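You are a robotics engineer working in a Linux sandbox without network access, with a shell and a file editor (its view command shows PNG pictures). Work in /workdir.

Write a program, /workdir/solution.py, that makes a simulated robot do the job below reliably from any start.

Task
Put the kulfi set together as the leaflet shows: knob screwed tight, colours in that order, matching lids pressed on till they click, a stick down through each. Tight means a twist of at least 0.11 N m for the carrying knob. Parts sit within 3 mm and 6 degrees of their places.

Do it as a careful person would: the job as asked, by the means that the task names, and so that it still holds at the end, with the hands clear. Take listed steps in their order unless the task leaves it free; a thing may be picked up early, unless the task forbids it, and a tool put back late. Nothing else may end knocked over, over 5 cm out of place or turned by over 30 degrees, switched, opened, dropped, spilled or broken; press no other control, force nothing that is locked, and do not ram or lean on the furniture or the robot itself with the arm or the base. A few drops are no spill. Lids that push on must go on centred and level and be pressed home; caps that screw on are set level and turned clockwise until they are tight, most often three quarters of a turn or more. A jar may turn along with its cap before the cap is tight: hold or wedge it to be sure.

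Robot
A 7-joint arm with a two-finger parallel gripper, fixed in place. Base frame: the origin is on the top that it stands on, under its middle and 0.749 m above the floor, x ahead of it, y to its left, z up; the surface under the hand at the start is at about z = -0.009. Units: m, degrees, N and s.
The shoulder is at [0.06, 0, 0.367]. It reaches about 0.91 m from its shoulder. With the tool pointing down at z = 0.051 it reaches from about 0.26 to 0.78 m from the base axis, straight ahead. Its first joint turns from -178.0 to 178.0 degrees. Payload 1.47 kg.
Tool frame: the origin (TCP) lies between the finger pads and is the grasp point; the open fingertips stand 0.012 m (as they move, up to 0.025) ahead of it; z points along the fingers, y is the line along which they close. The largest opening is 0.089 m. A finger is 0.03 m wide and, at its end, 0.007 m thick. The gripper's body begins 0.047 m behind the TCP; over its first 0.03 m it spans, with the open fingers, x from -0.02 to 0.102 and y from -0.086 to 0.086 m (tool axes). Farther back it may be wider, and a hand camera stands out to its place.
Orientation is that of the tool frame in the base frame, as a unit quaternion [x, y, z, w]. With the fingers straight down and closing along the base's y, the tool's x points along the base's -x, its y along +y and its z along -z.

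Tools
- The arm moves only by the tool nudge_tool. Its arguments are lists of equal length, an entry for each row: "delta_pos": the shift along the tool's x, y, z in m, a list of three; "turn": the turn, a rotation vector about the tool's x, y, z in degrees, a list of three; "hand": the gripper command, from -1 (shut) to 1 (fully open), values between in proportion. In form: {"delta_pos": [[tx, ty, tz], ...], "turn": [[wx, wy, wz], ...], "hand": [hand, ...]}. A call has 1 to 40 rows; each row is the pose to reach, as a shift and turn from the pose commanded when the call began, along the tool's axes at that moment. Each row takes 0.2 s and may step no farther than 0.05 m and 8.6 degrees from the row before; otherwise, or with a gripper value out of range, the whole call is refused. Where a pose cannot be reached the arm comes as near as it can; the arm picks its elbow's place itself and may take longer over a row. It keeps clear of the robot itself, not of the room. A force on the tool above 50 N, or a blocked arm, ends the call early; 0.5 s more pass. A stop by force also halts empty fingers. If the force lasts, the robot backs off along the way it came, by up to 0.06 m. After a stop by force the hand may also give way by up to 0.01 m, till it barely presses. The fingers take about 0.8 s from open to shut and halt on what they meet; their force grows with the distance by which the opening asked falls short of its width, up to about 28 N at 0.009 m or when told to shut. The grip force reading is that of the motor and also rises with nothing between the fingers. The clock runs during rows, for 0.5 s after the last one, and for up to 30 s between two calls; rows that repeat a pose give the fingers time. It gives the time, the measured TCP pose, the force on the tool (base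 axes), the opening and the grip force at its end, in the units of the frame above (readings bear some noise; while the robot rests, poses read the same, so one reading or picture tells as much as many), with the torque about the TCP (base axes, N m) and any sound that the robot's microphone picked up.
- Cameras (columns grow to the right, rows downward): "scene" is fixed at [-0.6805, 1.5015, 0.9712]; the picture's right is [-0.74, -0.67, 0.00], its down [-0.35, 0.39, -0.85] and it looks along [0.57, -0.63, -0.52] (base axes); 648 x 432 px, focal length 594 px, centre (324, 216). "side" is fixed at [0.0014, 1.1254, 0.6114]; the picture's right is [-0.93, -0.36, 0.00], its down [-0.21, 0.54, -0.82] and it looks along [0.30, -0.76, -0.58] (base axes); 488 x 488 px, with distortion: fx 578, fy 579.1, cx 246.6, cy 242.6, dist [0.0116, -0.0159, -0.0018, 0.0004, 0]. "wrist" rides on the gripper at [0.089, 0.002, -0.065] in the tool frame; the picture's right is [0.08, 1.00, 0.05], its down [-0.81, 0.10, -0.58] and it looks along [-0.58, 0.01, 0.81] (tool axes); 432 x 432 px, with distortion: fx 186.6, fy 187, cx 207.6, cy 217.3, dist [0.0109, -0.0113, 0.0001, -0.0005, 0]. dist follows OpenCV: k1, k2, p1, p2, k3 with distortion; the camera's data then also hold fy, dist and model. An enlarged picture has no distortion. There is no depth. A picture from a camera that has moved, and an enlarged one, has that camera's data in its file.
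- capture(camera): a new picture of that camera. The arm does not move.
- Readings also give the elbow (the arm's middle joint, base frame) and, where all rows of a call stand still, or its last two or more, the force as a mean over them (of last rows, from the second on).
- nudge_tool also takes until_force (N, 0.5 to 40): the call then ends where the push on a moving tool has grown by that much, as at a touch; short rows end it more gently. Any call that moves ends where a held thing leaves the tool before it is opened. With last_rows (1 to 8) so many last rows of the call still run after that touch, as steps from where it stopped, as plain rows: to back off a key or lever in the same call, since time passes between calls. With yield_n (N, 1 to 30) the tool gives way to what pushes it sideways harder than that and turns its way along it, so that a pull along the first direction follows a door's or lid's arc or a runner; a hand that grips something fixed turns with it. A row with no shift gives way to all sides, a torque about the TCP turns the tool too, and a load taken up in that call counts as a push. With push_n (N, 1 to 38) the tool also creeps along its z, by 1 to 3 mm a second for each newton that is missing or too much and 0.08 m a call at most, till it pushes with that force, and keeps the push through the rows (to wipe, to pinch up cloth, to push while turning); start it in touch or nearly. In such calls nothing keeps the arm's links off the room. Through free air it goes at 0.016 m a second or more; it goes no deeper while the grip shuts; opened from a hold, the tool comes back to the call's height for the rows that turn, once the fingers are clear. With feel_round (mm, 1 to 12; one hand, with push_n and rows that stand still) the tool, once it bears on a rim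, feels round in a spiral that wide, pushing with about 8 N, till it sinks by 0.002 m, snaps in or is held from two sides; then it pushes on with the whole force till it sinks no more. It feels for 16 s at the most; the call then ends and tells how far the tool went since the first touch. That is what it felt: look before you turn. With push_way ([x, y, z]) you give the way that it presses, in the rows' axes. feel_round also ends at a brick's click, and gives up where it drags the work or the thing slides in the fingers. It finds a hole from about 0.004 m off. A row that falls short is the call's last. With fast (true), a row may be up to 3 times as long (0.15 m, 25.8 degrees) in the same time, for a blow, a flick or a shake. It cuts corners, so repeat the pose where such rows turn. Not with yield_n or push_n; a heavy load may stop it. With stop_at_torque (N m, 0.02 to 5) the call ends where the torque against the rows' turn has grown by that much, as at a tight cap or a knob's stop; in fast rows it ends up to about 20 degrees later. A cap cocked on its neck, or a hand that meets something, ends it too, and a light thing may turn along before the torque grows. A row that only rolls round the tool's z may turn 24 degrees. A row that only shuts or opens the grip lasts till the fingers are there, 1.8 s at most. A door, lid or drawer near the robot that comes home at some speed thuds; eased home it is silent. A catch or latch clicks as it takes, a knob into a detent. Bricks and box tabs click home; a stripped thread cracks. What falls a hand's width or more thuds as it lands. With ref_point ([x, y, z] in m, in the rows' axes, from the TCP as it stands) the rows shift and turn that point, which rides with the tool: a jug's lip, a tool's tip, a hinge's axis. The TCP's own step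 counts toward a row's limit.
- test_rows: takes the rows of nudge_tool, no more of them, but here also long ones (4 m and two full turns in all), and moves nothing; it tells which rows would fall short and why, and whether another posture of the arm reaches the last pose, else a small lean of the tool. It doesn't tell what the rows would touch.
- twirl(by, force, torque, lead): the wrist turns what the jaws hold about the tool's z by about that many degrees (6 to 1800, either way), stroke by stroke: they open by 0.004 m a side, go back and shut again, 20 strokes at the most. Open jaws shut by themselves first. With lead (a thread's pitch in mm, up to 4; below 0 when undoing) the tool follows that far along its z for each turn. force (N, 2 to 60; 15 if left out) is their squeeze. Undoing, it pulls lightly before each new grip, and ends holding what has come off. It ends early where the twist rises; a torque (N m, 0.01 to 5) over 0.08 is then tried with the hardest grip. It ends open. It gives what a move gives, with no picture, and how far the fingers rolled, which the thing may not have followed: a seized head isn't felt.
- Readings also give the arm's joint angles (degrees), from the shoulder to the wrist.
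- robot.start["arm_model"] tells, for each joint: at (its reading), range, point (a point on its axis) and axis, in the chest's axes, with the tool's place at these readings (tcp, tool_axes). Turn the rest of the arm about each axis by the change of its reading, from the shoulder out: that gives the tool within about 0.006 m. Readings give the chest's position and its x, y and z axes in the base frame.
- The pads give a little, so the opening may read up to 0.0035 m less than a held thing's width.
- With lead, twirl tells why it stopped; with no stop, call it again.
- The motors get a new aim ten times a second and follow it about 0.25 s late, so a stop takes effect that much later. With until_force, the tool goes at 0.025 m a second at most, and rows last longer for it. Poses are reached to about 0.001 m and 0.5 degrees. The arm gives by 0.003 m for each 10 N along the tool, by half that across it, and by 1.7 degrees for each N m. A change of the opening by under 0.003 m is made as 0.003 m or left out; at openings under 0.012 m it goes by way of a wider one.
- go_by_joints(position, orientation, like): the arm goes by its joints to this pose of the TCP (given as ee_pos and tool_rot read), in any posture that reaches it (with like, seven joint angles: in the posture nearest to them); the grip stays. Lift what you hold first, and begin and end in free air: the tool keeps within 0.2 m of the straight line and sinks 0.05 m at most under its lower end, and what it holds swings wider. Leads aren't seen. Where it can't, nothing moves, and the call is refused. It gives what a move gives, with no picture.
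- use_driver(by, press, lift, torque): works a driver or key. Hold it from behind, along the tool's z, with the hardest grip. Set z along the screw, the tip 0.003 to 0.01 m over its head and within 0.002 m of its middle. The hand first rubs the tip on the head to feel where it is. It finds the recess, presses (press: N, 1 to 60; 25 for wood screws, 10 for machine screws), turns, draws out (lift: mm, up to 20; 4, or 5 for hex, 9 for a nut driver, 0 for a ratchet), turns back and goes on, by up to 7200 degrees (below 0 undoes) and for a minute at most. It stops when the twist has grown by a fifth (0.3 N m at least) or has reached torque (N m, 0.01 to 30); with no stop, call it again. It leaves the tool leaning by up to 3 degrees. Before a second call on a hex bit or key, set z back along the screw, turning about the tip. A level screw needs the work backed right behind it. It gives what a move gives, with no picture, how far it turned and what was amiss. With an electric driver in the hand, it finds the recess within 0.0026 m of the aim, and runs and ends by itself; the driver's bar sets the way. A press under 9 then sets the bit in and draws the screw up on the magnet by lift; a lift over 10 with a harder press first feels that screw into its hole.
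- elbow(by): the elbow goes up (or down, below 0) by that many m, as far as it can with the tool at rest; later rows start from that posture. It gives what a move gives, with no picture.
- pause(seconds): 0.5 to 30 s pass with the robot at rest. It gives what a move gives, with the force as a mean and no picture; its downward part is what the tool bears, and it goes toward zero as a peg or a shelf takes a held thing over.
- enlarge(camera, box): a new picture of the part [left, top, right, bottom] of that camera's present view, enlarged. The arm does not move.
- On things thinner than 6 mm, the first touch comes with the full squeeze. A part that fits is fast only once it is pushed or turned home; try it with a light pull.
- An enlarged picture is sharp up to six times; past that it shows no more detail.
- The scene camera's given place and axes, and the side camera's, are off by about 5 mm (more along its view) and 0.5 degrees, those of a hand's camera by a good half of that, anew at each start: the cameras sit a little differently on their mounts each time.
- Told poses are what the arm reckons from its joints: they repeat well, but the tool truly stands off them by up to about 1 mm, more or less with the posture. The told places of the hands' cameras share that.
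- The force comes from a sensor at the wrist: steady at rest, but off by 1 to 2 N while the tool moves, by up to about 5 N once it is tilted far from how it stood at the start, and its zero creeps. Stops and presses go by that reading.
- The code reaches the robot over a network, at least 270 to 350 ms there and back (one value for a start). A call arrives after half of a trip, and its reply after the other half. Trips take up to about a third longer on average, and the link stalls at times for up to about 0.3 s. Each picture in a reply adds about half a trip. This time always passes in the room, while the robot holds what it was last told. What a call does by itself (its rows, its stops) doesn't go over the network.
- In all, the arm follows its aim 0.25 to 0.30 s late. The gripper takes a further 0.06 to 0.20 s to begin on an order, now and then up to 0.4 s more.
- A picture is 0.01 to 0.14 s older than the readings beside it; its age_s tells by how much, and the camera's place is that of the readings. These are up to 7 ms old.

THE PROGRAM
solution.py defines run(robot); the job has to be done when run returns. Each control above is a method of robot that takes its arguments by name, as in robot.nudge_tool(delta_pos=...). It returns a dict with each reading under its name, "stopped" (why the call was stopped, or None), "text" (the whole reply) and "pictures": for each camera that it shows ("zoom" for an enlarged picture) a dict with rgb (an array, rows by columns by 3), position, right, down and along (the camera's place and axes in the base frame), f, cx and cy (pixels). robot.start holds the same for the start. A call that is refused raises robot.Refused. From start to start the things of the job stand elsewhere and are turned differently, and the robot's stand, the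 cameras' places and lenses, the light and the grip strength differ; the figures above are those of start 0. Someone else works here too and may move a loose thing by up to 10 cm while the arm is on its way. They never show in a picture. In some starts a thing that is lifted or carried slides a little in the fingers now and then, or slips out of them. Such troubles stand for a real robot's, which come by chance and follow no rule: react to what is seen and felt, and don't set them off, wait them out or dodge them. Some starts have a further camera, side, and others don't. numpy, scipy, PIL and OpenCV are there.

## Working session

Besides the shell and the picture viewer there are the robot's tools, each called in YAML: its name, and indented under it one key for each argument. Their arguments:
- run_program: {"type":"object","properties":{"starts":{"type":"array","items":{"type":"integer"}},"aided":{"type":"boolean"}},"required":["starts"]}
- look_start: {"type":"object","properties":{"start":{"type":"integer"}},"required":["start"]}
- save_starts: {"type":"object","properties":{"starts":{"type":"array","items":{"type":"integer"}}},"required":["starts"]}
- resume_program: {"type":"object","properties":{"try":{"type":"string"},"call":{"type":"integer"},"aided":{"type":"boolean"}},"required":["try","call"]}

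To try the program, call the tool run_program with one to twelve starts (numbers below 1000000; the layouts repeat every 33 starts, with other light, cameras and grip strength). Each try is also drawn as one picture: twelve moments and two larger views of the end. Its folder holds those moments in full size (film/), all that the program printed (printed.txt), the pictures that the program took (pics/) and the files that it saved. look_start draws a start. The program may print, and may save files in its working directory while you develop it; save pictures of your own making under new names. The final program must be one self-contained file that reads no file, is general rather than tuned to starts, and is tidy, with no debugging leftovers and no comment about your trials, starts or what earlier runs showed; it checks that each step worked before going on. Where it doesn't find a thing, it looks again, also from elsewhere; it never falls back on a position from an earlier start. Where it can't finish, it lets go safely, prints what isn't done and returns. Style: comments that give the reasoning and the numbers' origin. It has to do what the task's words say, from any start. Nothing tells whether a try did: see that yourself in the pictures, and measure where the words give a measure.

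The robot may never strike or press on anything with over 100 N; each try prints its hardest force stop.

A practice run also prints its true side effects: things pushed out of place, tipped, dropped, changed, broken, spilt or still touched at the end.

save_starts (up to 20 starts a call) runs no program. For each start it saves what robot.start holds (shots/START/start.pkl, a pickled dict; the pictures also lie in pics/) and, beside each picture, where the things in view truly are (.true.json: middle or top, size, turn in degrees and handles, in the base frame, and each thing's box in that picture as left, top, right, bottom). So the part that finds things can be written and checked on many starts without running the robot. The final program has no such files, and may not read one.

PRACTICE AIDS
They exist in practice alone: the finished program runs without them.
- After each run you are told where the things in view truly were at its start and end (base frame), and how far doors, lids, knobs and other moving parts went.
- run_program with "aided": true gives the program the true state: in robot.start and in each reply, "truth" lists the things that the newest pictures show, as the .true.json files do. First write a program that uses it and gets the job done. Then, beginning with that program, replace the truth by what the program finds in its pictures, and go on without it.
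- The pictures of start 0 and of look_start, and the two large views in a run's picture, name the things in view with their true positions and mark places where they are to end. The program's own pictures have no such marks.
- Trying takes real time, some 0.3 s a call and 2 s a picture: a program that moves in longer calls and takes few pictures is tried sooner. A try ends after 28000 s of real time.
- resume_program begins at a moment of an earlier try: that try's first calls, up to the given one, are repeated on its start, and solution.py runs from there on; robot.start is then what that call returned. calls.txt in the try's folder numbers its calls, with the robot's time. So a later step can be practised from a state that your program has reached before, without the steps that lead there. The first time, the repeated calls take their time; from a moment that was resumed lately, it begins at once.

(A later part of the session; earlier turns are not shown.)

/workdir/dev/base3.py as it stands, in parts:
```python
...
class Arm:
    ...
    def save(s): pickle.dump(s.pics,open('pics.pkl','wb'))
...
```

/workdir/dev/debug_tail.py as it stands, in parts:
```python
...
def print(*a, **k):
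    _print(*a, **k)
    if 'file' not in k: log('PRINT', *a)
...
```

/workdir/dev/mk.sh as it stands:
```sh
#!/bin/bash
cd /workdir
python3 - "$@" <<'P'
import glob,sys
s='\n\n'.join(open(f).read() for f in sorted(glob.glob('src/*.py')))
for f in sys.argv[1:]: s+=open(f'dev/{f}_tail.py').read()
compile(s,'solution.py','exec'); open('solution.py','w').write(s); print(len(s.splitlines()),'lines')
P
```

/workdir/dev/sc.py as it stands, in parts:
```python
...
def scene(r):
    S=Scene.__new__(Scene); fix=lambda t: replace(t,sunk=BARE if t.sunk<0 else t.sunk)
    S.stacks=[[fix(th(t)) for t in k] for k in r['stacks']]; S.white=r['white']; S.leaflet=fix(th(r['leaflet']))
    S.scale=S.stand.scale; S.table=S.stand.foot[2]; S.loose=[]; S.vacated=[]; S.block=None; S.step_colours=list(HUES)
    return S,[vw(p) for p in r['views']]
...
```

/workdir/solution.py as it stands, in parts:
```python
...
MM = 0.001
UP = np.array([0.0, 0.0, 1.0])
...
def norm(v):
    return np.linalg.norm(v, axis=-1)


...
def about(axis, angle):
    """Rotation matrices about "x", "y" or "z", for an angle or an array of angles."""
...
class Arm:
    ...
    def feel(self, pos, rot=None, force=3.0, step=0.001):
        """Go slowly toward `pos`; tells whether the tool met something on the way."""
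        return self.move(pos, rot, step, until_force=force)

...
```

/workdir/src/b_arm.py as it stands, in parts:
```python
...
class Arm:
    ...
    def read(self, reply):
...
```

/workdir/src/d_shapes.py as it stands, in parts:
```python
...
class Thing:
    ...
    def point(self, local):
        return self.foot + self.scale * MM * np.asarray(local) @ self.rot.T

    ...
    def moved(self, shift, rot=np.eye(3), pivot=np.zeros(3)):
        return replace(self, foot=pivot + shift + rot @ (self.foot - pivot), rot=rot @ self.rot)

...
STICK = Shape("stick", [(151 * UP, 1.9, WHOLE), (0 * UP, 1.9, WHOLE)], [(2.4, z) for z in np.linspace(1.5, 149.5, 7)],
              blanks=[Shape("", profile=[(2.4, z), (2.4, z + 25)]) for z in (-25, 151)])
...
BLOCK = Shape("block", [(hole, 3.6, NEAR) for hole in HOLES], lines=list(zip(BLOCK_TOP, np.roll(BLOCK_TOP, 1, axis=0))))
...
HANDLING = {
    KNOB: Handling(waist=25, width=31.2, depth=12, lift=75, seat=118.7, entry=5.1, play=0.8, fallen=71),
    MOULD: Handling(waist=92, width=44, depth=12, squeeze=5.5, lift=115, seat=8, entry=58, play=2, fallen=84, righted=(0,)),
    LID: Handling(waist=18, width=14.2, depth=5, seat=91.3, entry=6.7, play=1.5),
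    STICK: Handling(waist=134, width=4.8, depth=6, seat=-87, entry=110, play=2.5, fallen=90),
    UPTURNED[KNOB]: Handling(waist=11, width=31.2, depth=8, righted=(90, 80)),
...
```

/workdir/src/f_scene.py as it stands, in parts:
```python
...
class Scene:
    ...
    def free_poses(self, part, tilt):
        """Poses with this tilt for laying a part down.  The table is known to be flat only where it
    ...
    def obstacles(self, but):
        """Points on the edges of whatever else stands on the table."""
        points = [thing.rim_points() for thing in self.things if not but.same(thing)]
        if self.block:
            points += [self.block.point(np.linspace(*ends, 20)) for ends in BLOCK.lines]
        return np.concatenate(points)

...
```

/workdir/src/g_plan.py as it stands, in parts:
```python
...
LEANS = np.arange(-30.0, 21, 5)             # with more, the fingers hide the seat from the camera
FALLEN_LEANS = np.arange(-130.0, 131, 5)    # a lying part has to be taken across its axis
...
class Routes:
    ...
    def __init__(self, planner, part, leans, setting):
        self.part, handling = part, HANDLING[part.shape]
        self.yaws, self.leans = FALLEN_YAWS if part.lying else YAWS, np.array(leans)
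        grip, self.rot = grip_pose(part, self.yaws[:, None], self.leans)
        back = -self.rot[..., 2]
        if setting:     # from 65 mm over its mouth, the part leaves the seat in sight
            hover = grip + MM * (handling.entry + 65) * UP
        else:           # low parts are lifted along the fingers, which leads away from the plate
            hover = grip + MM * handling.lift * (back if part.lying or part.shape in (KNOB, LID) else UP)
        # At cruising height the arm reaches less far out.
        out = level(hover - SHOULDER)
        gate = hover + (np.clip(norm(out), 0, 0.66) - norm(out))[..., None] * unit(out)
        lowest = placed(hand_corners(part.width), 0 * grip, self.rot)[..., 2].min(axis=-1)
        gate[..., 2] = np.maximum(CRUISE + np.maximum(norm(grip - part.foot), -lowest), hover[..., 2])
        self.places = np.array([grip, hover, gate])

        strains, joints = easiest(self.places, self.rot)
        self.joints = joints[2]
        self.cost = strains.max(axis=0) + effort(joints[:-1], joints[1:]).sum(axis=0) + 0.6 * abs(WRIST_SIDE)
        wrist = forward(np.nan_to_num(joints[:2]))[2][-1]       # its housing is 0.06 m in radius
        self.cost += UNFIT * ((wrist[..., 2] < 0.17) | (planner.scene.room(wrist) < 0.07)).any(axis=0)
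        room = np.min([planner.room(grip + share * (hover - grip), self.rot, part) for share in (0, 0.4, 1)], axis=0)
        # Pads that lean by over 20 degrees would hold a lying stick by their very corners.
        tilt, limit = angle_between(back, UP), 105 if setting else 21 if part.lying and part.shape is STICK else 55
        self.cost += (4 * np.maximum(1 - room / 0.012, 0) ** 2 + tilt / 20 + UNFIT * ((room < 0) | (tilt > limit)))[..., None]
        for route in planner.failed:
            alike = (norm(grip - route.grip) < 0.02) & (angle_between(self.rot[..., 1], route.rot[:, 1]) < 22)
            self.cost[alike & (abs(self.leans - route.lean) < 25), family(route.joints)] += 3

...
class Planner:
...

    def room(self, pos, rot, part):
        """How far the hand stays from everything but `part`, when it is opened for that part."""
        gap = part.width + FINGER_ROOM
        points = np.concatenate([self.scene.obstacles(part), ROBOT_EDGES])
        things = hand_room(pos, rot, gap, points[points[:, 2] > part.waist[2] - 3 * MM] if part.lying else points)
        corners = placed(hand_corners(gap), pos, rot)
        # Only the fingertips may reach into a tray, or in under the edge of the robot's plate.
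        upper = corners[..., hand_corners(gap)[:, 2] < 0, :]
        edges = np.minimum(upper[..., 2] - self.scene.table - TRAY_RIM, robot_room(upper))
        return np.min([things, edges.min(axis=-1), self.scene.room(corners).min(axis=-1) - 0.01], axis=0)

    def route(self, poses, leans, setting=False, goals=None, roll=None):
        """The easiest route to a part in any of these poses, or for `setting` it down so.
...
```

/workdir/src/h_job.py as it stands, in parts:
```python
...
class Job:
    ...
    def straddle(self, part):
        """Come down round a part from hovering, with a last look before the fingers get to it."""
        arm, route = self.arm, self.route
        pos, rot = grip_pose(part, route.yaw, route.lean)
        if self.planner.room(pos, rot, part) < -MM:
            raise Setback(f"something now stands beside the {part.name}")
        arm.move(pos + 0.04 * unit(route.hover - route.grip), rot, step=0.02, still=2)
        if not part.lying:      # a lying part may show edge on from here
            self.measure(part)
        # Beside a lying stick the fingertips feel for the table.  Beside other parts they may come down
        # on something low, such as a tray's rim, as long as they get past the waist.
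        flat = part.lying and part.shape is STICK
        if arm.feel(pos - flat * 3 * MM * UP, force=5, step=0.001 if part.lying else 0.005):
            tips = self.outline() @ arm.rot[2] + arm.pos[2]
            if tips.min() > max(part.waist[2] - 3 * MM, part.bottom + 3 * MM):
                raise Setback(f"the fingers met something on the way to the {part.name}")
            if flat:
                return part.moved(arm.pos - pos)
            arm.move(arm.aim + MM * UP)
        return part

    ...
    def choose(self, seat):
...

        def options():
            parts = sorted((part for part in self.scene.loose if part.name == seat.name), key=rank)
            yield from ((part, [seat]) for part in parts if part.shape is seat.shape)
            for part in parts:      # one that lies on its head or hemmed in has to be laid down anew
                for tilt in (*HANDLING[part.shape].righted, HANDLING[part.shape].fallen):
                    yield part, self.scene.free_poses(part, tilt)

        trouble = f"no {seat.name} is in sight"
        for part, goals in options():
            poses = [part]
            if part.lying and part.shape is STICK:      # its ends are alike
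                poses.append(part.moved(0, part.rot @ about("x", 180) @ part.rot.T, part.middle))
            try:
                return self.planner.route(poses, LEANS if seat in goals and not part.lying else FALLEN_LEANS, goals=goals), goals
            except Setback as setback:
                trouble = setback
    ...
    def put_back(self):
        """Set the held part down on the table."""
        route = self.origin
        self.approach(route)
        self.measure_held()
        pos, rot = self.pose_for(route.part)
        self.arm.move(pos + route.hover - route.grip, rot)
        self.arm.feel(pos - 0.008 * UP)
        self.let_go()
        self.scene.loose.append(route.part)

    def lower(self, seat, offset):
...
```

```bash
cd /workdir && cat src/d_shapes.py; cat dev/debug_tail.py; head -3 runs/057_start3035/calls.txt; ls runs/057_start3035/pics | wc -l
```

```text
# --------------------------------------------------------------------------------------- shapes

WHOLE, NEAR, FAR = 0, 1, -1     # which part of a rim stands out, as seen from the eye
BARE = -np.inf


@dataclass(eq=False)
class Shape:
    """A kind of thing at scale 1, in mm from the middle of its foot."""
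    name: str
    rims: list = ()         # level circles, the plainest first: middle, radius, the part that shows
    profile: list = ()      # its round body: radius and height, from the bottom up
    lines: list = ()        # straight edges: their two ends
    blanks: list = ()       # shapes that would show if its edges ran on where they should end

    def outline(self, eye):
        """Points on the edges that show from `eye`, and the edges' directions there."""
        points, tangents = [np.empty((0, 3))], [np.empty((0, 3))]
        for centre, radius, part in self.rims:
            spokes = toward(np.linspace(0, 360, int(10 * radius ** 0.5), endpoint=False))
            rim = centre + radius * spokes
            shows = part * dot(eye - rim, spokes) >= 0
            points.append(rim[shows])
            tangents.append(np.cross(UP, spokes[shows]))
        lines = [np.array(ends, float) for ends in self.lines]
        for (r0, z0), (r1, z1) in zip(self.profile, self.profile[1:]):
            cosine = (r0 + (r1 - r0) * (eye[2] - z0) / max(z1 - z0, 1e-6)) / max(norm(level(eye)), 1e-6)
            if abs(cosine) < 1:
                for spoke in toward(heading(eye) + np.degrees(np.arccos(cosine)) * np.array([1, -1])):
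                    lines.append((r0 * spoke + z0 * UP, r1 * spoke + z1 * UP))
        for a, b in lines:
            points.append(np.linspace(a, b, int(2 + 2 * norm(b - a) ** 0.5))[1:-1])
            tangents.append(np.broadcast_to(unit(b - a), points[-1].shape))
        points, tangents = np.concatenate(points), np.concatenate(tangents)
        shows = ~self.hides(points, eye)
        return points[shows], tangents[shows]

    def hides(self, points, eye):
        """Whether its body stands between these points on it and the eye."""
        rays = points + np.geomspace(1, 50, 12)[:, None, None] * unit(eye - points)
        radii, heights = np.transpose(self.profile or [(0, 0)])
        return (norm(level(rays)) < np.interp(rays[..., 2], heights, radii, 0, 0) - 0.05).any(axis=0)


@dataclass(eq=False)
class Thing:
    """A shape at a place."""
    shape: Shape
    foot: np.ndarray
    scale: float = 1.0
    rot: np.ndarray = field(default_factory=lambda: np.eye(3))
    colour: str = ""
    sunk: float = BARE      # up to this height (mm) it is hidden in what holds it
    match: float = 0.0      # the share of its outline that the pictures bore out

    @property
    def name(self):
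        return f"{self.colour} {self.shape.name}".strip()

    @property
    def axis(self):
        return self.rot[:, 2]

    @property
    def head(self):
        """The middle of its plainest rim."""
        return self.point(self.shape.rims[0][0])

    @property
    def middle(self):
        return self.rim_points().mean(axis=0)

    @property
    def bottom(self):
        return self.rim_points()[:, 2].min()

    @property
    def tilt(self):
        return angle_between(self.axis, UP)

    @property
    def lying(self):
        return self.tilt > 25

    @property
    def waist(self):
        return self.point(HANDLING[self.shape].waist * UP)

    @property
    def width(self):
        return self.scale * MM * HANDLING[self.shape].width

    def same(self, other):
        """Whether two sightings are of one part; two parts of a kind are never this close."""
        return other.shape.name == self.shape.name and norm(other.middle - self.middle) < 0.02

    def point(self, local):
        return self.foot + self.scale * MM * np.asarray(local) @ self.rot.T

    def local(self, point):
        return (point - self.foot) @ self.rot / (self.scale * MM)

    def moved(self, shift, rot=np.eye(3), pivot=np.zeros(3)):
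        return replace(self, foot=pivot + shift + rot @ (self.foot - pivot), rot=rot @ self.rot)

    def outline(self, view):
        points, tangents = self.shape.outline(self.local(view.eye))
        return points[points[:, 2] > self.sunk], tangents[points[:, 2] > self.sunk]

    def rim_points(self):
        spokes = toward(np.arange(0, 360, 15))
        circles = [rim[:2] for rim in self.shape.rims] + [(z * UP, radius) for radius, z in self.shape.profile[1:-1]]
        return self.point(np.concatenate([centre + radius * spokes for centre, radius in circles]))


# All measures were taken from close views.  The set comes in sizes some percent apart, all of its
# parts alike, so one scale is found from the stand.
RINGS = 64.3 * toward(np.arange(0, 360, 60))
RING = Shape("ring", [(65.8 * UP, 24.5, WHOLE), (65.8 * UP, 20.9, FAR), (62.3 * UP, 19.6, FAR), (64.3 * UP, 19.6, NEAR)])
STAND = Shape("stand", [(7.5 * UP, 89.5, WHOLE), (111.7 * UP, 6.8, WHOLE), (123.8 * UP, 2.4, FAR)]
              + [(ring + centre, radius, part) for ring in RINGS for centre, radius, part in RING.rims],
              [(6.8, 70), (6.8, 111.7)])
KNOB = Shape("knob", [(31.6 * UP, 15.6, WHOLE), (35.8 * UP, 11.75, WHOLE), (18.6 * UP, 15.6, WHOLE), (0 * UP, 8.9, WHOLE)],
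             [(8.9, 0), (8.9, 13), (15.6, 18.6), (15.6, 31.6), (11.75, 35.8)])
MOULD = Shape("mould", [(98 * UP, 20.1, WHOLE), (96.7 * UP, 22, FAR), (0 * UP, 12.9, WHOLE)],
              [(12.9, 0), (22, 88.5), (22, 96.7)])
LID = Shape("lid", [(11 * UP, 25.45, WHOLE), (0 * UP, 25.45, WHOLE), (22.5 * UP, 7, WHOLE), (22.5 * UP, 5.45, WHOLE)],
            [(25.45, 0), (25.45, 11), (7, 11), (7, 22.5)])
STICK = Shape("stick", [(151 * UP, 1.9, WHOLE), (0 * UP, 1.9, WHOLE)], [(2.4, z) for z in np.linspace(1.5, 149.5, 7)],
              blanks=[Shape("", profile=[(2.4, z), (2.4, z + 25)]) for z in (-25, 151)])
# A knob or lid that has fallen on its head looks different and is gripped differently.
UPTURNED = {
    KNOB: Shape("knob", [(17.2 * UP, 15.6, WHOLE), (4.2 * UP, 15.6, WHOLE), (35.8 * UP, 8.9, WHOLE)],
                [(radius, 35.8 - z) for radius, z in KNOB.profile[::-1]]),
    LID: Shape("lid", [(22.5 * UP, 25.45, WHOLE), (22.5 * UP, 22.5, WHOLE), (11.5 * UP, 25.45, WHOLE), (15.1 * UP, 3.3, WHOLE)],
               [(7, 0), (7, 11.5), (25.45, 11.5), (25.45, 15.1)])}

HOLES = np.array([(x, y, 34) for x in (0, -45.3, 45.3) for y in (-17.1, 17.1)])
HOLE_DEPTH = 30
BLOCK_TOP = [(-59.2, -31.1, 34), (59.2, -31.1, 34), (59.2, 31.1, 34), (-59.2, 31.1, 34)]
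BLOCK = Shape("block", [(hole, 3.6, NEAR) for hole in HOLES], lines=list(zip(BLOCK_TOP, np.roll(BLOCK_TOP, 1, axis=0))))

# The leaflet: x runs to the reader's right and y up the sheet, which leans back.
LEAFLET_SLOPE = about("x", 60)
LEAFLET_ROWS = (3, 11, 98, 186, 273, 305)
WHEEL = np.array([135, 48, 0])      # the drawing of the finished set from above
FROM_ABOVE = WHEEL + 24.5 * toward(np.arange(0, 360, 60))
LEAFLET = Shape("leaflet", [(WHEEL, 35, WHOLE)] + [(disc, 10, WHOLE) for disc in FROM_ABOVE],
                lines=[((-200, y, 0), (200, y, 0)) for y in LEAFLET_ROWS]
                + [((x, 11, 0), (x, 273, 0)) for x in (-210, -201, -67, 67, 201, 210)])
BLANK_PAPER = [(x, y, 0) for x in (-85, -50, 50, 85) for y in (45, 135, 235)]
STEP_MOULDS = [[(118, 240, 0), (151, 227, 0)], [(-153, 144, 0), (-116, 153, 0)], [(1, 154, 0), (-1, 132, 0)]]


@dataclass
class Handling:
    """How a part is gripped and where it goes, in mm."""
    waist: float        # the height at which the pads bear on it
    width: float        # its width there
    depth: float        # how far the fingertips go past that
    squeeze: float = 10     # how far under that width the fingers are told to go
    lift: float = 70        # how high the hand hovers over it, and lifts it straight
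    seat: float = 0     # its foot's height over the foot of what carries it
    entry: float = 0    # how deep it goes into or over that
    play: float = 0     # how far off the middle it still goes in
    fallen: float = 0   # the tilt at which it comes to rest after a fall, in degrees
    righted: tuple = ()     # tilts from which it settles more nearly the right way up


# The thin moulds and a lid's skirt get about 15 N; the other parts are solid where they are gripped.
HANDLING = {
    KNOB: Handling(waist=25, width=31.2, depth=12, lift=75, seat=118.7, entry=5.1, play=0.8, fallen=71),
    MOULD: Handling(waist=92, width=44, depth=12, squeeze=5.5, lift=115, seat=8, entry=58, play=2, fallen=84, righted=(0,)),
    LID: Handling(waist=18, width=14.2, depth=5, seat=91.3, entry=6.7, play=1.5),
    STICK: Handling(waist=134, width=4.8, depth=6, seat=-87, entry=110, play=2.5, fallen=90),
    UPTURNED[KNOB]: Handling(waist=11, width=31.2, depth=8, righted=(90, 80)),
    UPTURNED[LID]: Handling(waist=17, width=50.9, depth=8, squeeze=5.5, fallen=32, righted=(125, 120, 115))}


def seat_on(stack, shape):
    """A part of this shape as it sits when it has just been set on the stack.

    A stack is the stand or a ring, with the colour that it takes, and then the parts fitted on it.
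    """
    handling, carrier = HANDLING[shape], stack[-1]
    foot = carrier.point((handling.seat + handling.entry) * UP) - carrier.scale * MM * handling.entry * UP
    return Thing(shape, foot, carrier.scale, colour="" if shape is STICK else stack[0].colour,
                 sunk=handling.entry if shape in (MOULD, STICK) else BARE)


NEXT_PART = {STAND: KNOB, RING: MOULD, MOULD: LID, LID: STICK}


# ======== debug
import time as _time, pickle as _pickle, traceback as _tb, os as _os
np.set_printoptions(precision=1, suppress=True, linewidth=200)
_LOG = open('log.txt', 'w'); _REC = []; _S = {'n': 0, 't': 0, 't0': _time.time()}
def log(*a): print(f"[{_S['n']} {_S['t']:.0f}s]", *a, file=_LOG, flush=True)
class _Spy:
    def __init__(s, r): s.r = r; s.start = r.start; s.Refused = r.Refused
    def __getattr__(s, k):
        def f(**kw):
            try: R = getattr(s.r, k)(**kw)
            except s.r.Refused as e: log('REFUSED', k, e, np.round(kw.get('like', 0))); raise
            _S['n'] += 1; _S['t'] = R.get('t', _S['t'])
            if R.get('heard'): log('heard', R['heard'], R['ee_pos'], R['finger_gap'])
            if R.get('stopped') and 'asked' not in R['stopped'] or 'out of reach' in R['text'] or 'fall short' in R['text']: log('TEXT', k, R.get('ee_pos'), R.get('finger_gap'), R.get('force'), R['text'].split('chest axes')[-1].split('\n', 1)[-1][:400].replace('\n', ' | '))
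            return R
        return f
def _show(t): return f"{t.name}{'~' * (t.shape in UPTURNED.values())} {t.foot*1000} tilt {angle_between(t.axis, UP):.1f} m {t.match:.2f}"
def _wrap(cls, name, after=None, before=None):
    g = getattr(cls, name)
    def f(s, *a, **k):
        if before: log(name + '>', before(s, *a, **k))
        r = g(s, *a, **k)
        if after: log(name, after(s, r, *a, **k))
        return r
    setattr(cls, name, f)
def _pic(v): return dict(rgb=v.rgb, f=v.focal, cx=v.centre[0]+.5, cy=v.centre[1]+.5, position=v.told_eye, right=v.told_axes[:,0], down=v.told_axes[:,1], along=v.told_axes[:,2], mount=v.mount_error)
def _th(t): return dict(vars(t), shape=t.shape.name + '~' * (t.shape in UPTURNED.values()))
_fw = fit_widely
def fit_widely(guess, views, tries, **k):
    r = _fw(guess, views, tries, **k); who = _tb.extract_stack()[-2].name
    who = [f.name for f in _tb.extract_stack()[:-1] if f.name[0] != '<' and f.name != 'plainest'][-1]
    if who == 'measure': who += '_' + _tb.extract_stack()[-3].name
    if who not in ('sight_stand', 'strays'):
        ax = k.get('axes', _S['job'].arm.rot)
        log(f'  #{len(_REC)}', who, _show(r), 'd(tool)', (r.head - guess.head) @ ax * 1000, 'turn', rotation_vector(r.rot @ guess.rot.T) @ ax)
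        _REC.append(dict(who=who, guess=_th(guess), seen=_th(r), view=_pic(views[0]), k=k, pos=_S['job'].arm.pos, rot=_S['job'].arm.rot, gap=_S['job'].arm.opening))
    return r
_fs = fit_held_stick
def fit_held_stick(guess, view, rot):
    r = _fs(guess, view, rot)
    log(f'  #{len(_REC)}', 'heldstick', _show(r), 'dfoot(tool)', (r.foot - guess.foot) @ rot * 1000, 'turn', rotation_vector(r.rot @ guess.rot.T) @ rot)
    _REC.append(dict(who='heldstick', guess=_th(guess), seen=_th(r), view=_pic(view), k={}, pos=_S['job'].arm.pos, rot=rot, gap=_S['job'].arm.opening))
    return r
_wrap(Job, 'study', lambda s, r: f"{_show(s.scene.stand)} s {s.scene.scale:.3f} mount {s.camera.mount_error*[1000,1000,1000,10,10,10]} {s.scene.step_colours}")
_wrap(Scene, 'take_stock', lambda s, r, v, held=None: _REC.append(dict(who='stock', views=[_pic(x) for x in v], stacks=[[_th(t) for t in k] for k in s.stacks], white=s.white, leaflet=_th(s.leaflet))) or f'#{len(_REC)-1}' + ''.join('\n      ' + _show(t) for t in s.loose))
_wrap(Scene, 'follow_stand', lambda s, r, v, h: _show(s.stand) + f' yaw {heading(s.stand.rot[:,0]):.1f}')
_wrap(Job, 'approach', lambda s, r, R: f"at {s.arm.joints.round()}", lambda s, R: f"grip {R.grip*1000} yaw {wrap(R.yaw-heading(R.grip-SHOULDER)):.0f} lean {R.lean:.0f} q {R.joints.round()}")
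_wrap(Job, 'recheck', lambda s, r, p: _show(r))
_wrap(Job, 'look_round', lambda s, r, sh, a: str([len(k) for k in s.scene.stacks]) + ''.join('\n      * ' + _show(t) for t in s.scene.loose if t.shape is sh))
_wrap(Job, 'put_back', lambda s, r: f'{s.arm.pos*1000}')
_wrap(Job, 'close', lambda s, r, p: f"opening {s.arm.opening*1000:.1f} of {p.scale*HANDLING[p.shape].width:.1f} held {s.held.foot*1000} F {s.arm.force} q {s.arm.joints.round()}")
_wrap(Job, 'lower', lambda s, r, seat, o: f"{r} off {o*1000} foot-seat {(s.carried().foot-seat.foot)*1000} F {s.arm.force-s.free_force} q {s.arm.joints.round()}")
_wrap(Job, 'press', lambda s, r: f"{r} F {s.arm.force-s.free_force} max {_S.pop('F', 0)}", lambda s: _S.pop('F', 0) is None or '')
_wrap(Job, 'screw', lambda s, r, k: f"{r} M {_S['M']*100} F {s.arm.force} z {s.arm.pos*1000}")
_wrap(Job, 'persist', None, lambda s, k, sh: f"======== {k[0].colour} {sh.name} r {norm(level(k[0].foot-SHOULDER)):.3f} real {_time.time()-_S['t0']:.0f}")
_rd = Arm.read
def _read(s, R):
    _rd(s, R)
    if norm(s.force) > norm(_S.get('F', np.zeros(3))): _S['F'] = s.force
    if s.moment[2] > _S.get('M', np.zeros(3))[2]: _S['M'] = s.moment
Arm.read = _read
def _si(s, *a):
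    Exception.__init__(s, *a); log('SETBACK', type(s).__name__, *a); _print(_S['n'], *a)
Setback.__init__ = _si
_ji = Job.__init__
def _init(s, r): _S['job'] = s; _ji(s, r)
Job.__init__ = _init
_run = run; _print = print
def print(*a, **k):
    _print(*a, **k)
    if 'file' not in k: log('PRINT', *a)
def run(robot):
    try: _run(_Spy(robot))
    except Exception: log(_tb.format_exc()); _print(_tb.format_exc()[-200:])
    finally: _pickle.dump(_REC, open('rec.pkl', 'wb')); log('end real', _time.time() - _S['t0'])
1 0.2 s capture
2 2.2 s nudge_tool
3 5.9 s go_by_joints
802
```

```bash
cd /workdir && python - <<'E'
import glob,json,re
import numpy as np
d='runs/057_start3035'
js=sorted(glob.glob(d+'/pics/*.json'),key=lambda p:int(re.findall(r'/(\d+)_',p)[-1]))
print(len(js)); print(open(js[-1]).read()[:600] if js else '')
ps=sorted(glob.glob(d+'/pics/*.png'),key=lambda p:int(re.findall(r'/(\d+)_',p)[-1]))
print([p.split('/')[-1].split('_')[0] for p in ps][-200:])
E
cat src/b_arm.py | sed -n 126,212p
```

```text
401
{"position": [0.1333, 0.2856, 0.1538], "right": [-0.5561, 0.8256, 0.0964], "down": [0.6779, 0.3834, 0.6272], "along": [0.4808, 0.414, -0.7729], "f": 544.1, "cx": 230.7, "cy": 155.4, "age_s": 0.034}
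['972', '973', '976', '977', '980', '981', '984', '985', '988', '989', '992', '993', '997', '1000', '1003', '1006', '1009', '1013', '1016', '1019', '1022', '1025', '1030', '1037', '1038', '1041', '1042', '1045', '1046', '1049', '1050', '1053', '1054', '1057', '1058', '1061', '1062', '1065', '1066', '1069', '1071', '1074', '1075', '1078', '1079', '1082', '1083', '1087', '1088', '1092', '1095', '1098', '1101', '1104', '1107', '1110', '1113', '1117', '1120', '1125', '1134', '1143', '1151', '1152', '1155', '1156', '1159', '1160', '1163', '1164', '1167', '1168', '1171', '1172', '1175', '1176', '1179', '1180', '1183', '1184', '1187', '1188', '1191', '1192', '1195', '1196', '1199', '1200', '1204', '1207', '1210', '1213', '1216', '1222', '1226', '1227', '1230', '1231', '1234', '1235', '1238', '1239', '1242', '1243', '1246', '1247', '1250', '1251', '1254', '1255', '1258', '1259', '1262', '1263', '1266', '1267', '1271', '1274', '1277', '1280', '1283', '1287', '1290', '1293', '1296', '1299', '1302', '1305', '1308', '1311', '1315', '1316', '1319', '1320', '1323', '1324', '1327', '1328', '1331', '1332', '1335', '1336', '1339', '1340', '1343', '1344', '1347', '1348', '1351', '1352', '1355', '1356', '1359', '1360', '1364', '1365', '1369', '1372', '1376', '1379', '1382', '1385', '1388', '1391', '1394', '1397', '1410', '1420', '1421', '1424', '1425', '1428', '1429', '1432', '1433', '1436', '1437', '1440', '1441', '1444', '1445', '1448', '1449', '1452', '1453', '1456', '1457', '1460', '1461', '1465', '1468', '1471', '1474', '1477', '1480', '1483', '1486', '1489', '1493', '1506']


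def finger_reach(gap):
    """How far the fingertips stand ahead of the TCP.  They swing on 52 mm links, which gives the
    stated 0.012 m when open and 0.025 m at the most."""
    return 0.025 - 0.052 + np.sqrt(0.052 ** 2 - (gap / 2 - 0.01) ** 2)


class Arm:
    """Moves the robot in the base frame and keeps its latest readings."""

    def __init__(self, robot):
        self.robot = robot
        self.held_width = None      # the opening at which a part is held
        self.heard = ""
        self.read(robot.start)
        self.gap = self.opening     # the opening asked
        self.aim, self.aim_rot = self.pos, self.rot     # the pose asked, from which rows count

    def read(self, reply):
        self.pos = np.array(reply["ee_pos"])
        self.rot = Rotation.from_quat(reply["tool_rot"]).as_matrix()
        self.joints = np.array(reply["joint angles"])
        self.force = np.array(reply.get("mean force", reply["force"]))
        self.moment = np.array(reply["moment"])
        self.opening = reply["finger_gap"]
        self.heard += str(reply.get("heard", ""))

    def check_hold(self, stop=None):
        if self.held_width and (self.opening < self.held_width - 2 * MM or "left the tool" in str(stop)):
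            self.held_width = None
            raise Slipped("it slipped out of the fingers")

    def rows(self, shifts, turns):
        hand = float(np.clip(2 * self.gap / FULL_GAP - 1, -1, 1))
        return dict(delta_pos=np.asarray(shifts, float).tolist(),
                    turn=np.asarray(turns, float).tolist(), hand=[hand] * len(shifts))

    def nudge(self, shift, turn, count, still=0, **options):
        """Shift and turn in the tool's axes.  Tells whether a stop asked for in `options` came."""
        share = np.minimum(np.arange(1, count + still + 1) / count, 1)[:, None]
        start, way = self.aim, self.aim_rot @ shift
        reply = self.robot.nudge_tool(**self.rows(share * shift, share * turn), **options)
        self.read(reply)
        stop = reply["stopped"] or ""
        short = "out of reach" in reply["text"]
        if "row's line" in stop:
            self.aim = start + unit(way) * dot(self.pos - start, unit(way))
        elif stop or short:
            self.aim, self.aim_rot = self.pos, self.rot
        else:
            self.aim = start + way
            self.aim_rot = self.aim_rot @ Rotation.from_rotvec(turn, degrees=True).as_matrix()
        self.check_hold(stop)
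        if short or stop and "asked" not in stop:
            raise Setback(stop or "the arm fell short of a pose")
        return bool(stop)

    def move(self, pos, rot=None, step=0.04, still=0, **options):
        """Go in a straight line, `step` per row, and stand there for `still` rows."""
        shift = (pos - self.aim) @ self.aim_rot
        turn = np.zeros(3) if rot is None else rotation_vector(self.aim_rot.T @ rot)
        count = int(np.clip(np.ceil(max(norm(shift) / step, norm(turn) / 8)), 1, 40 - still))
        return self.nudge(shift, turn, count, still, **options)

    def feel(self, pos, rot=None, force=3.0, step=0.001):
        """Go slowly toward `pos`; tells whether the tool met something on the way."""
        return self.move(pos, rot, step, until_force=force)

    def roll(self, angle, step=20, advance=0.0, still=0, **options):
        """Turn about the tool's z, clockwise as the hand sees it, `step` per row."""
        return self.nudge(advance * UP, angle * UP, int(abs(angle) / step) + 1, still, **options)

    def set_gap(self, gap):
        self.gap, self.held_width = gap, None
        self.move(self.aim, still=1)

    def rest(self):
        """Let the arm's swaying die down, so that pictures and readings agree."""
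        self.read(self.robot.pause(seconds=0.5))
        self.check_hold()

    def reaches(self, places, rot):
        """Whether straight moves through these places are within reach from the present posture."""
        turns = [rotation_vector(self.aim_rot.T @ rot)] * len(places)
        reply = self.robot.test_rows(**self.rows((np.array(places) - self.aim) @ self.aim_rot, turns))
        return "fall short" not in reply["text"]
```

```bash
cd /workdir && python - <<'E'
from PIL import Image, ImageDraw
d='runs/057_start3035/pics/'
W=400
ns=[1120,1125,1134,1143,1222,1410,1493,1506]
sheet=Image.new('RGB',(W*4,W*2),'black')
for i,n in enumerate(ns):
    im=Image.open(f'{d}{n}_zoom.png').convert('RGB'); im.thumbnail((W,W))
    ImageDraw.Draw(im).text((4,4),str(n),fill='red')
    sheet.paste(im,((i%4)*W,(i//4)*W))
sheet.save('/tmp/s3035.png')
E
grep -n enlarge runs/057_start3035/calls.txt | wc -l; tail -32 runs/057_start3035/calls.txt | tr '\n' ';'
```

```text
397
1375 2749.6 s pause;1376 2750.0 s enlarge;1377 2786.8 s go_by_joints;1378 2788.2 s pause;1379 2788.5 s enlarge;1380 2792.5 s go_by_joints;1381 2794.0 s pause;1382 2794.3 s enlarge;1383 2797.1 s go_by_joints;1384 2798.4 s pause;1385 2798.8 s enlarge;1386 2801.6 s go_by_joints;1387 2803.0 s pause;1388 2803.5 s enlarge;1389 2806.4 s go_by_joints;1390 2807.8 s pause;1391 2808.1 s enlarge;1392 2819.9 s nudge_tool;1393 2823.2 s go_by_joints;1394 2825.1 s go_by_joints;1395 2828.3 s go_by_joints;1396 2830.8 s go_by_joints;1397 2833.2 s go_by_joints;1398 2836.8 s go_by_joints;1399 2839.8 s go_by_joints;1400 2840.2 s test_rows;1401 2844.0 s nudge_tool;1402 2844.4 s enlarge;1403 2846.4 s nudge_tool;1404 2853.4 s nudge_tool;1405 2855.7 s nudge_tool;1406 2858.7 s nudge_tool;
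```

View /tmp/s3035.png

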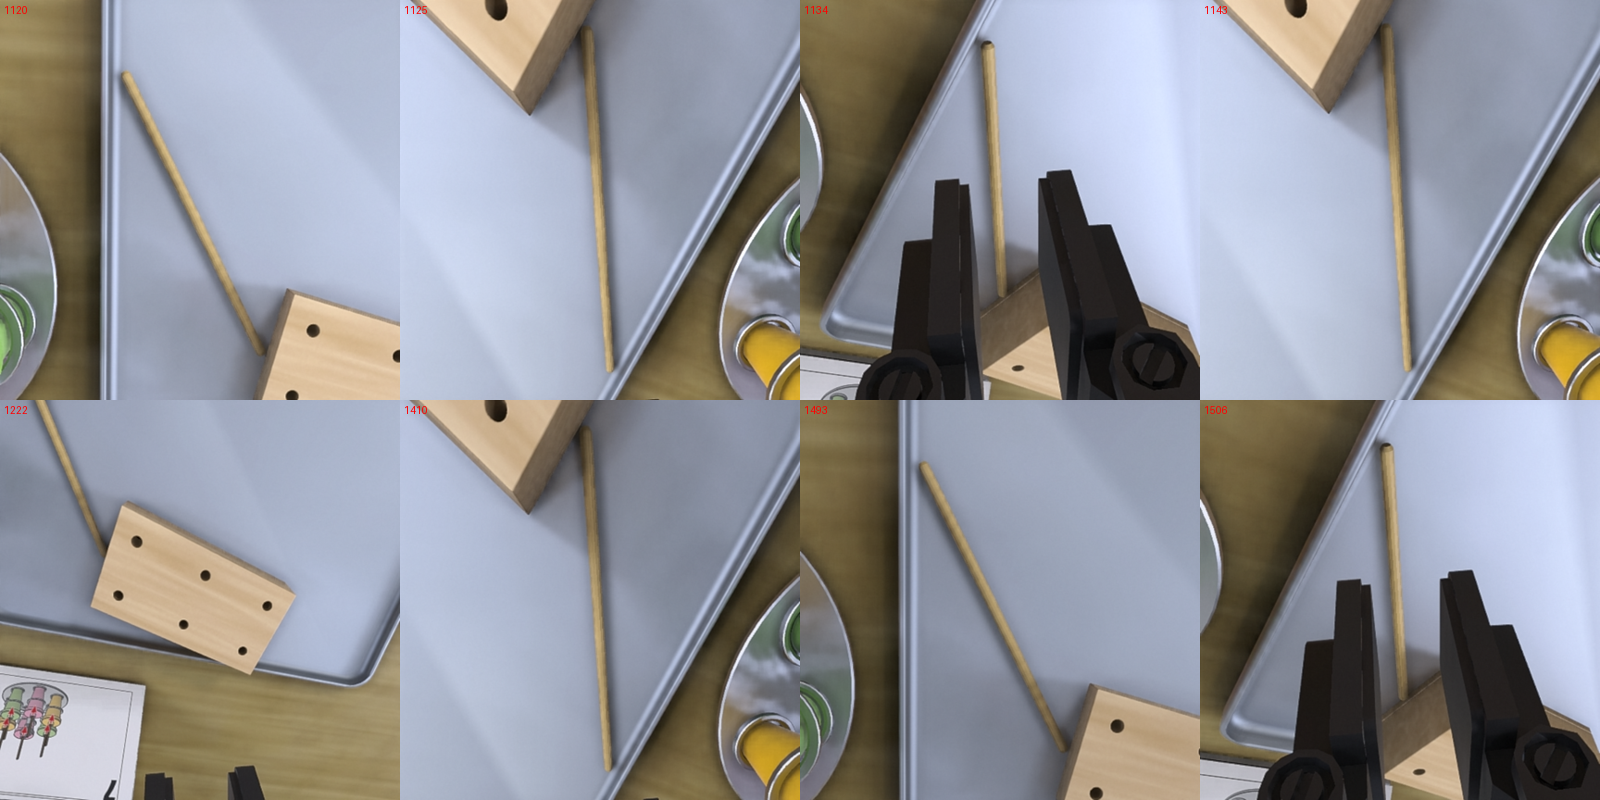

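```bash
cd /workdir && diff -rq src backup/src_055; cp solution.py backup/solution_057.py && python - <<'E'
def sub(f,a,b):
    s=open(f).read()
    if b in s and a not in s.replace(b,''): print('already',f); return
    assert s.count(a)==1,(f,a,s.count(a)); open(f,'w').write(s.replace(a,b))
sub('src/d_shapes.py','''    match: float = 0.0      # the share of its outline that the pictures bore out
''','''    match: float = 0.0      # the share of its outline that the pictures bore out
    by_middle: bool = False     # it is to be gripped there, rather than where it is for fitting
''')
sub('src/d_shapes.py','''        return self.point(HANDLING[self.shape].waist * UP)
''','''        return self.middle if self.by_middle else self.point(HANDLING[self.shape].waist * UP)
''')
sub('src/d_shapes.py','''    @property
    def waist(self):
''','''    @property
    def lying_stick(self):
        return self.lying and self.shape is STICK

    @property
    def waist(self):
''')
sub('src/f_scene.py','''        """Points on the edges of whatever else stands on the table."""
''','''        """Points on the edges of whatever else stands on the table, and on the block's sides."""
''')
sub('src/f_scene.py','''            points += [self.block.point(np.linspace(*ends, 20)) for ends in BLOCK.lines]
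''','''            points += [self.block.point(np.linspace(*ends, 20) - down * UP) for ends in BLOCK.lines for down in (0, 15, 30)]
''')
sub('src/g_plan.py','21 if part.lying and part.shape is STICK else 55','21 if part.lying_stick else 55')
sub('src/g_plan.py','''    def room(self, pos, rot, part):
''','''    def has_failed(self, part):
        """Whether a route to this grip on the part has failed, as it lies now."""
        return any(norm(route.part.waist - part.waist) < 0.01 for route in self.failed)

    def room(self, pos, rot, part):
''')
sub('src/h_job.py','''        flat = part.lying and part.shape is STICK
        if arm.feel(pos - flat * 3 * MM * UP, force=5, step=0.001 if part.lying else 0.005):
''','''        if arm.feel(pos - part.lying_stick * 3 * MM * UP, force=5, step=0.001 if part.lying else 0.005):
''')
sub('src/h_job.py','''            if flat:
''','''            if part.lying_stick:
''')
sub('src/h_job.py','''        def options():
            parts = sorted((part for part in self.scene.loose if part.name == seat.name), key=rank)
            yield from ((part, [seat]) for part in parts if part.shape is seat.shape)
            for part in parts:      # one that lies on its head or hemmed in has to be laid down anew
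                for tilt in (*HANDLING[part.shape].righted, HANDLING[part.shape].fallen):
                    yield part, self.scene.free_poses(part, tilt)

        trouble = f"no {seat.name} is in sight"
        for part, goals in options():
            poses = [part]
            if part.lying and part.shape is STICK:      # its ends are alike
                poses.append(part.moved(0, part.rot @ about("x", 180) @ part.rot.T, part.middle))
            try:
                return self.planner.route(poses, LEANS if seat in goals and not part.lying else FALLEN_LEANS, goals=goals), goals
''','''        def both_ways(part):      # a stick's ends are alike
            turned = part.moved(0, part.rot @ about("x", 180) @ part.rot.T, part.middle)
            return [part, turned] if part.lying_stick else [part]

        def options():
            parts = sorted((part for part in self.scene.loose if part.name == seat.name), key=rank)
            for part in parts:
                # The trays' rims are not mapped, so a stick's end that lies against one is found out by touch.
                poses = [pose for pose in both_ways(part) if not (part.lying_stick and self.planner.has_failed(pose))]
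                if poses and part.shape is seat.shape:
                    yield poses, [seat]
            # A part that lies on its head or hemmed in has to be laid down anew.  For that, a stick
            # need not be held by an end.
            for part in [replace(part, by_middle=True) for part in parts if part.lying_stick] + parts:
                for tilt in (*HANDLING[part.shape].righted, HANDLING[part.shape].fallen):
                    yield both_ways(part), self.scene.free_poses(part, tilt)

        trouble = f"no {seat.name} is in sight"
        for poses, goals in options():
            leans = LEANS if seat in goals and not poses[0].lying else FALLEN_LEANS
            try:
                return self.planner.route(poses, leans, goals=goals), goals
''')
sub('src/h_job.py','''        self.scene.loose.append(route.part)
''','''        self.scene.loose.append(replace(route.part, by_middle=False))
''')
E
sed -n 24,96p src/e_fit.py; sed -n 186,204p src/e_fit.py; grep -n "^SEEN\|^GLIMPSED\|^PLAIN\|GLIMPSED, " src/*.py | head -3
cat > dev/state_tail.py <<'E'


# ======== keep the state for a resumed try
_run2 = run
def run(robot):
    _run2(robot)
    job = _S['job']; sc = job.scene
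    _pickle.dump(dict(mount=job.camera.mount_error, scale=sc.scale, table=sc.table, leaflet=_th(sc.leaflet), white=sc.white,
                      step_colours=sc.step_colours, stacks=[[_th(t) for t in k] for k in sc.stacks], vacated=sc.vacated), open('state.pkl', 'wb'))
E
dev/mk.sh debug state
```

```text
def best_pose(thing, views, feet, rots, thinning=1):
    """The thing in that one of many poses which the pictures bear out best."""
    feet, rots = np.broadcast_arrays(feet[..., None, :], inverse(rots))
    total = 0
    for view in views:
        points, tangents = (part[::thinning] for part in thing.outline(view))
        places = feet[..., :1, :] + thing.scale * MM * points @ rots
        total += agreement(view, *view.trace(places, tangents @ rots)).sum(axis=-1)
    best = np.unravel_index(total.argmax(), total.shape)
    return replace(thing, foot=feet[best][0], rot=rots[best].T)


def nearest_edges(view, pixels, normals, reach):
    """How far along each normal the likeliest edge within `reach` pixels lies, and if there is one."""
    pixels, normals = pixels[:, None], normals[:, None]
    steps = np.arange(-reach - 1.5, reach + 1.6, 0.5)
    profile = sample(view.smooth, pixels + steps[:, None] * normals)
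    slope = norm(profile[:, 3:] - profile[:, :-3])
    before, here, after = slope[:, :-2], slope[:, 1:-1], slope[:, 2:]
    vertex = (before - after) / np.minimum(before - 2 * here + after, -1e-6)
    steps = steps[1:-4] + 0.75 + 0.25 * np.clip(vertex, -1, 1)
    along = agreement(view, pixels + steps[..., None] * normals, normals)
    appeal = ((here > before) & (here >= after) & (along > 0.15)) * along * here ** 0.5 * np.exp(-(steps / reach) ** 2)
    return steps[np.arange(len(steps)), appeal.argmax(axis=1)], (appeal * view.inside(pixels)).any(axis=1)


def fit(guess, views, shift, turn=0, scale=0, mount=0, axes=np.eye(3), pivot=None, reach=10 * MM, start=0):
    """The thing's pose that lays its outline on the pictures' edges.

    `shift`, `turn` (both along `axes`) and `scale` tell how far off the guess may be, and `mount`
    the same for the camera's mount, which is then corrected in the views; 0 holds a value fixed.
    Edges are sought within `reach` of the outline at first, then ever more narrowly.
    """
    spread = np.concatenate([np.broadcast_to(s, n) for s, n in ((shift, 3), (turn, 3), (scale, 1), (mount, 6))])
    pivot = guess.foot if pivot is None else pivot
    free = np.eye(13)[spread > 0]

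    def posed(change):
        x = change * spread
        if np.any(mount):
            for view in views:
                view.correct(x[7:])
        thing = guess.moved(axes @ x[:3], Rotation.from_rotvec(axes @ x[3:6], degrees=True).as_matrix(), pivot)
        return replace(thing, scale=guess.scale * (1 + x[6]))

    change = np.zeros(13) + start
    for narrowing in 0.8 ** np.arange(14):
        system, wanted = [np.eye(len(free))], [-free @ change]
        for view in views:
            thing = posed(change)
            points, tangents = thing.outline(view)
            pixels, normals = view.trace(thing.point(points), tangents @ thing.rot.T)
            width = max(narrowing * reach * view.pixels_per_m(pivot), 2)
            offsets, found = nearest_edges(view, pixels, normals, width)
            # An edge's error is taken as half the search's width; those far off count ever less.
            weight = found / np.hypot(width / 2, 0.7 * offsets)
            moves = [dot(view.project(posed(change + 0.01 * way).point(points)) - pixels, normals) for way in free]
            system.append(100 * np.transpose(moves) * weight[:, None])
            wanted.append(offsets * weight)
        change = change + np.linalg.lstsq(np.concatenate(system), np.concatenate(wanted), rcond=None)[0] @ free
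    thing = posed(change)
    return replace(thing, match=match(thing, views))


def plainest(things):
    return max(things, key=lambda thing: thing.match, default=None)


def fit_widely(guess, views, tries, **spreads):
    """The best of several fits from scattered starts: a single one may settle on wrong edges."""
    starts = np.random.default_rng(0).normal(size=(tries, 13)) * np.linspace(0, 2, tries)[:, None]
    return plainest(fit(guess, views, start=start, **spreads) for start in starts)

def spot_fallen(shape, views, ground, half, scale):
    """Guesses at fallen parts of this shape that lie round the point `ground`, the best first."""
    tilt = HANDLING[shape].fallen
    part = Thing(shape, np.zeros(3), scale, about("y", tilt))
    part = part.moved(-part.middle)
    eye = part.local(0.5 * UP)
    points, tangents = shape.outline(eye)
    for blank in shape.blanks:      # laid crosswise, they count against an edge that runs on
        beyond = blank.outline(eye)[0]
        points, tangents = np.concatenate([points, beyond]), np.concatenate([tangents, 0 * beyond + (0, 1, 0)])
    points, tangents = part.point(points), tangents @ part.rot.T
    # From one heading to the next, its ends move by a plan step or two.
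    count = int(np.sin(np.radians(tilt)) * np.pi * norm(points).max() / PLAN_STEP) | 1
    turns = about("z", np.linspace(0, 360, count, endpoint=False))
    plan = Plan(views, ground - part.bottom * UP, half)
    found = plan.find([(points @ turn.T, tangents @ turn.T) for turn in turns])
    return [part.moved(place, turns[k]) for place, k in found]


src/f_scene.py:4:PLAIN = 0.65
src/f_scene.py:5:SEEN = 0.52
src/f_scene.py:6:GLIMPSED = 0.33         # for things that are partly hidden, and sought only where they should be
1914 lines
```

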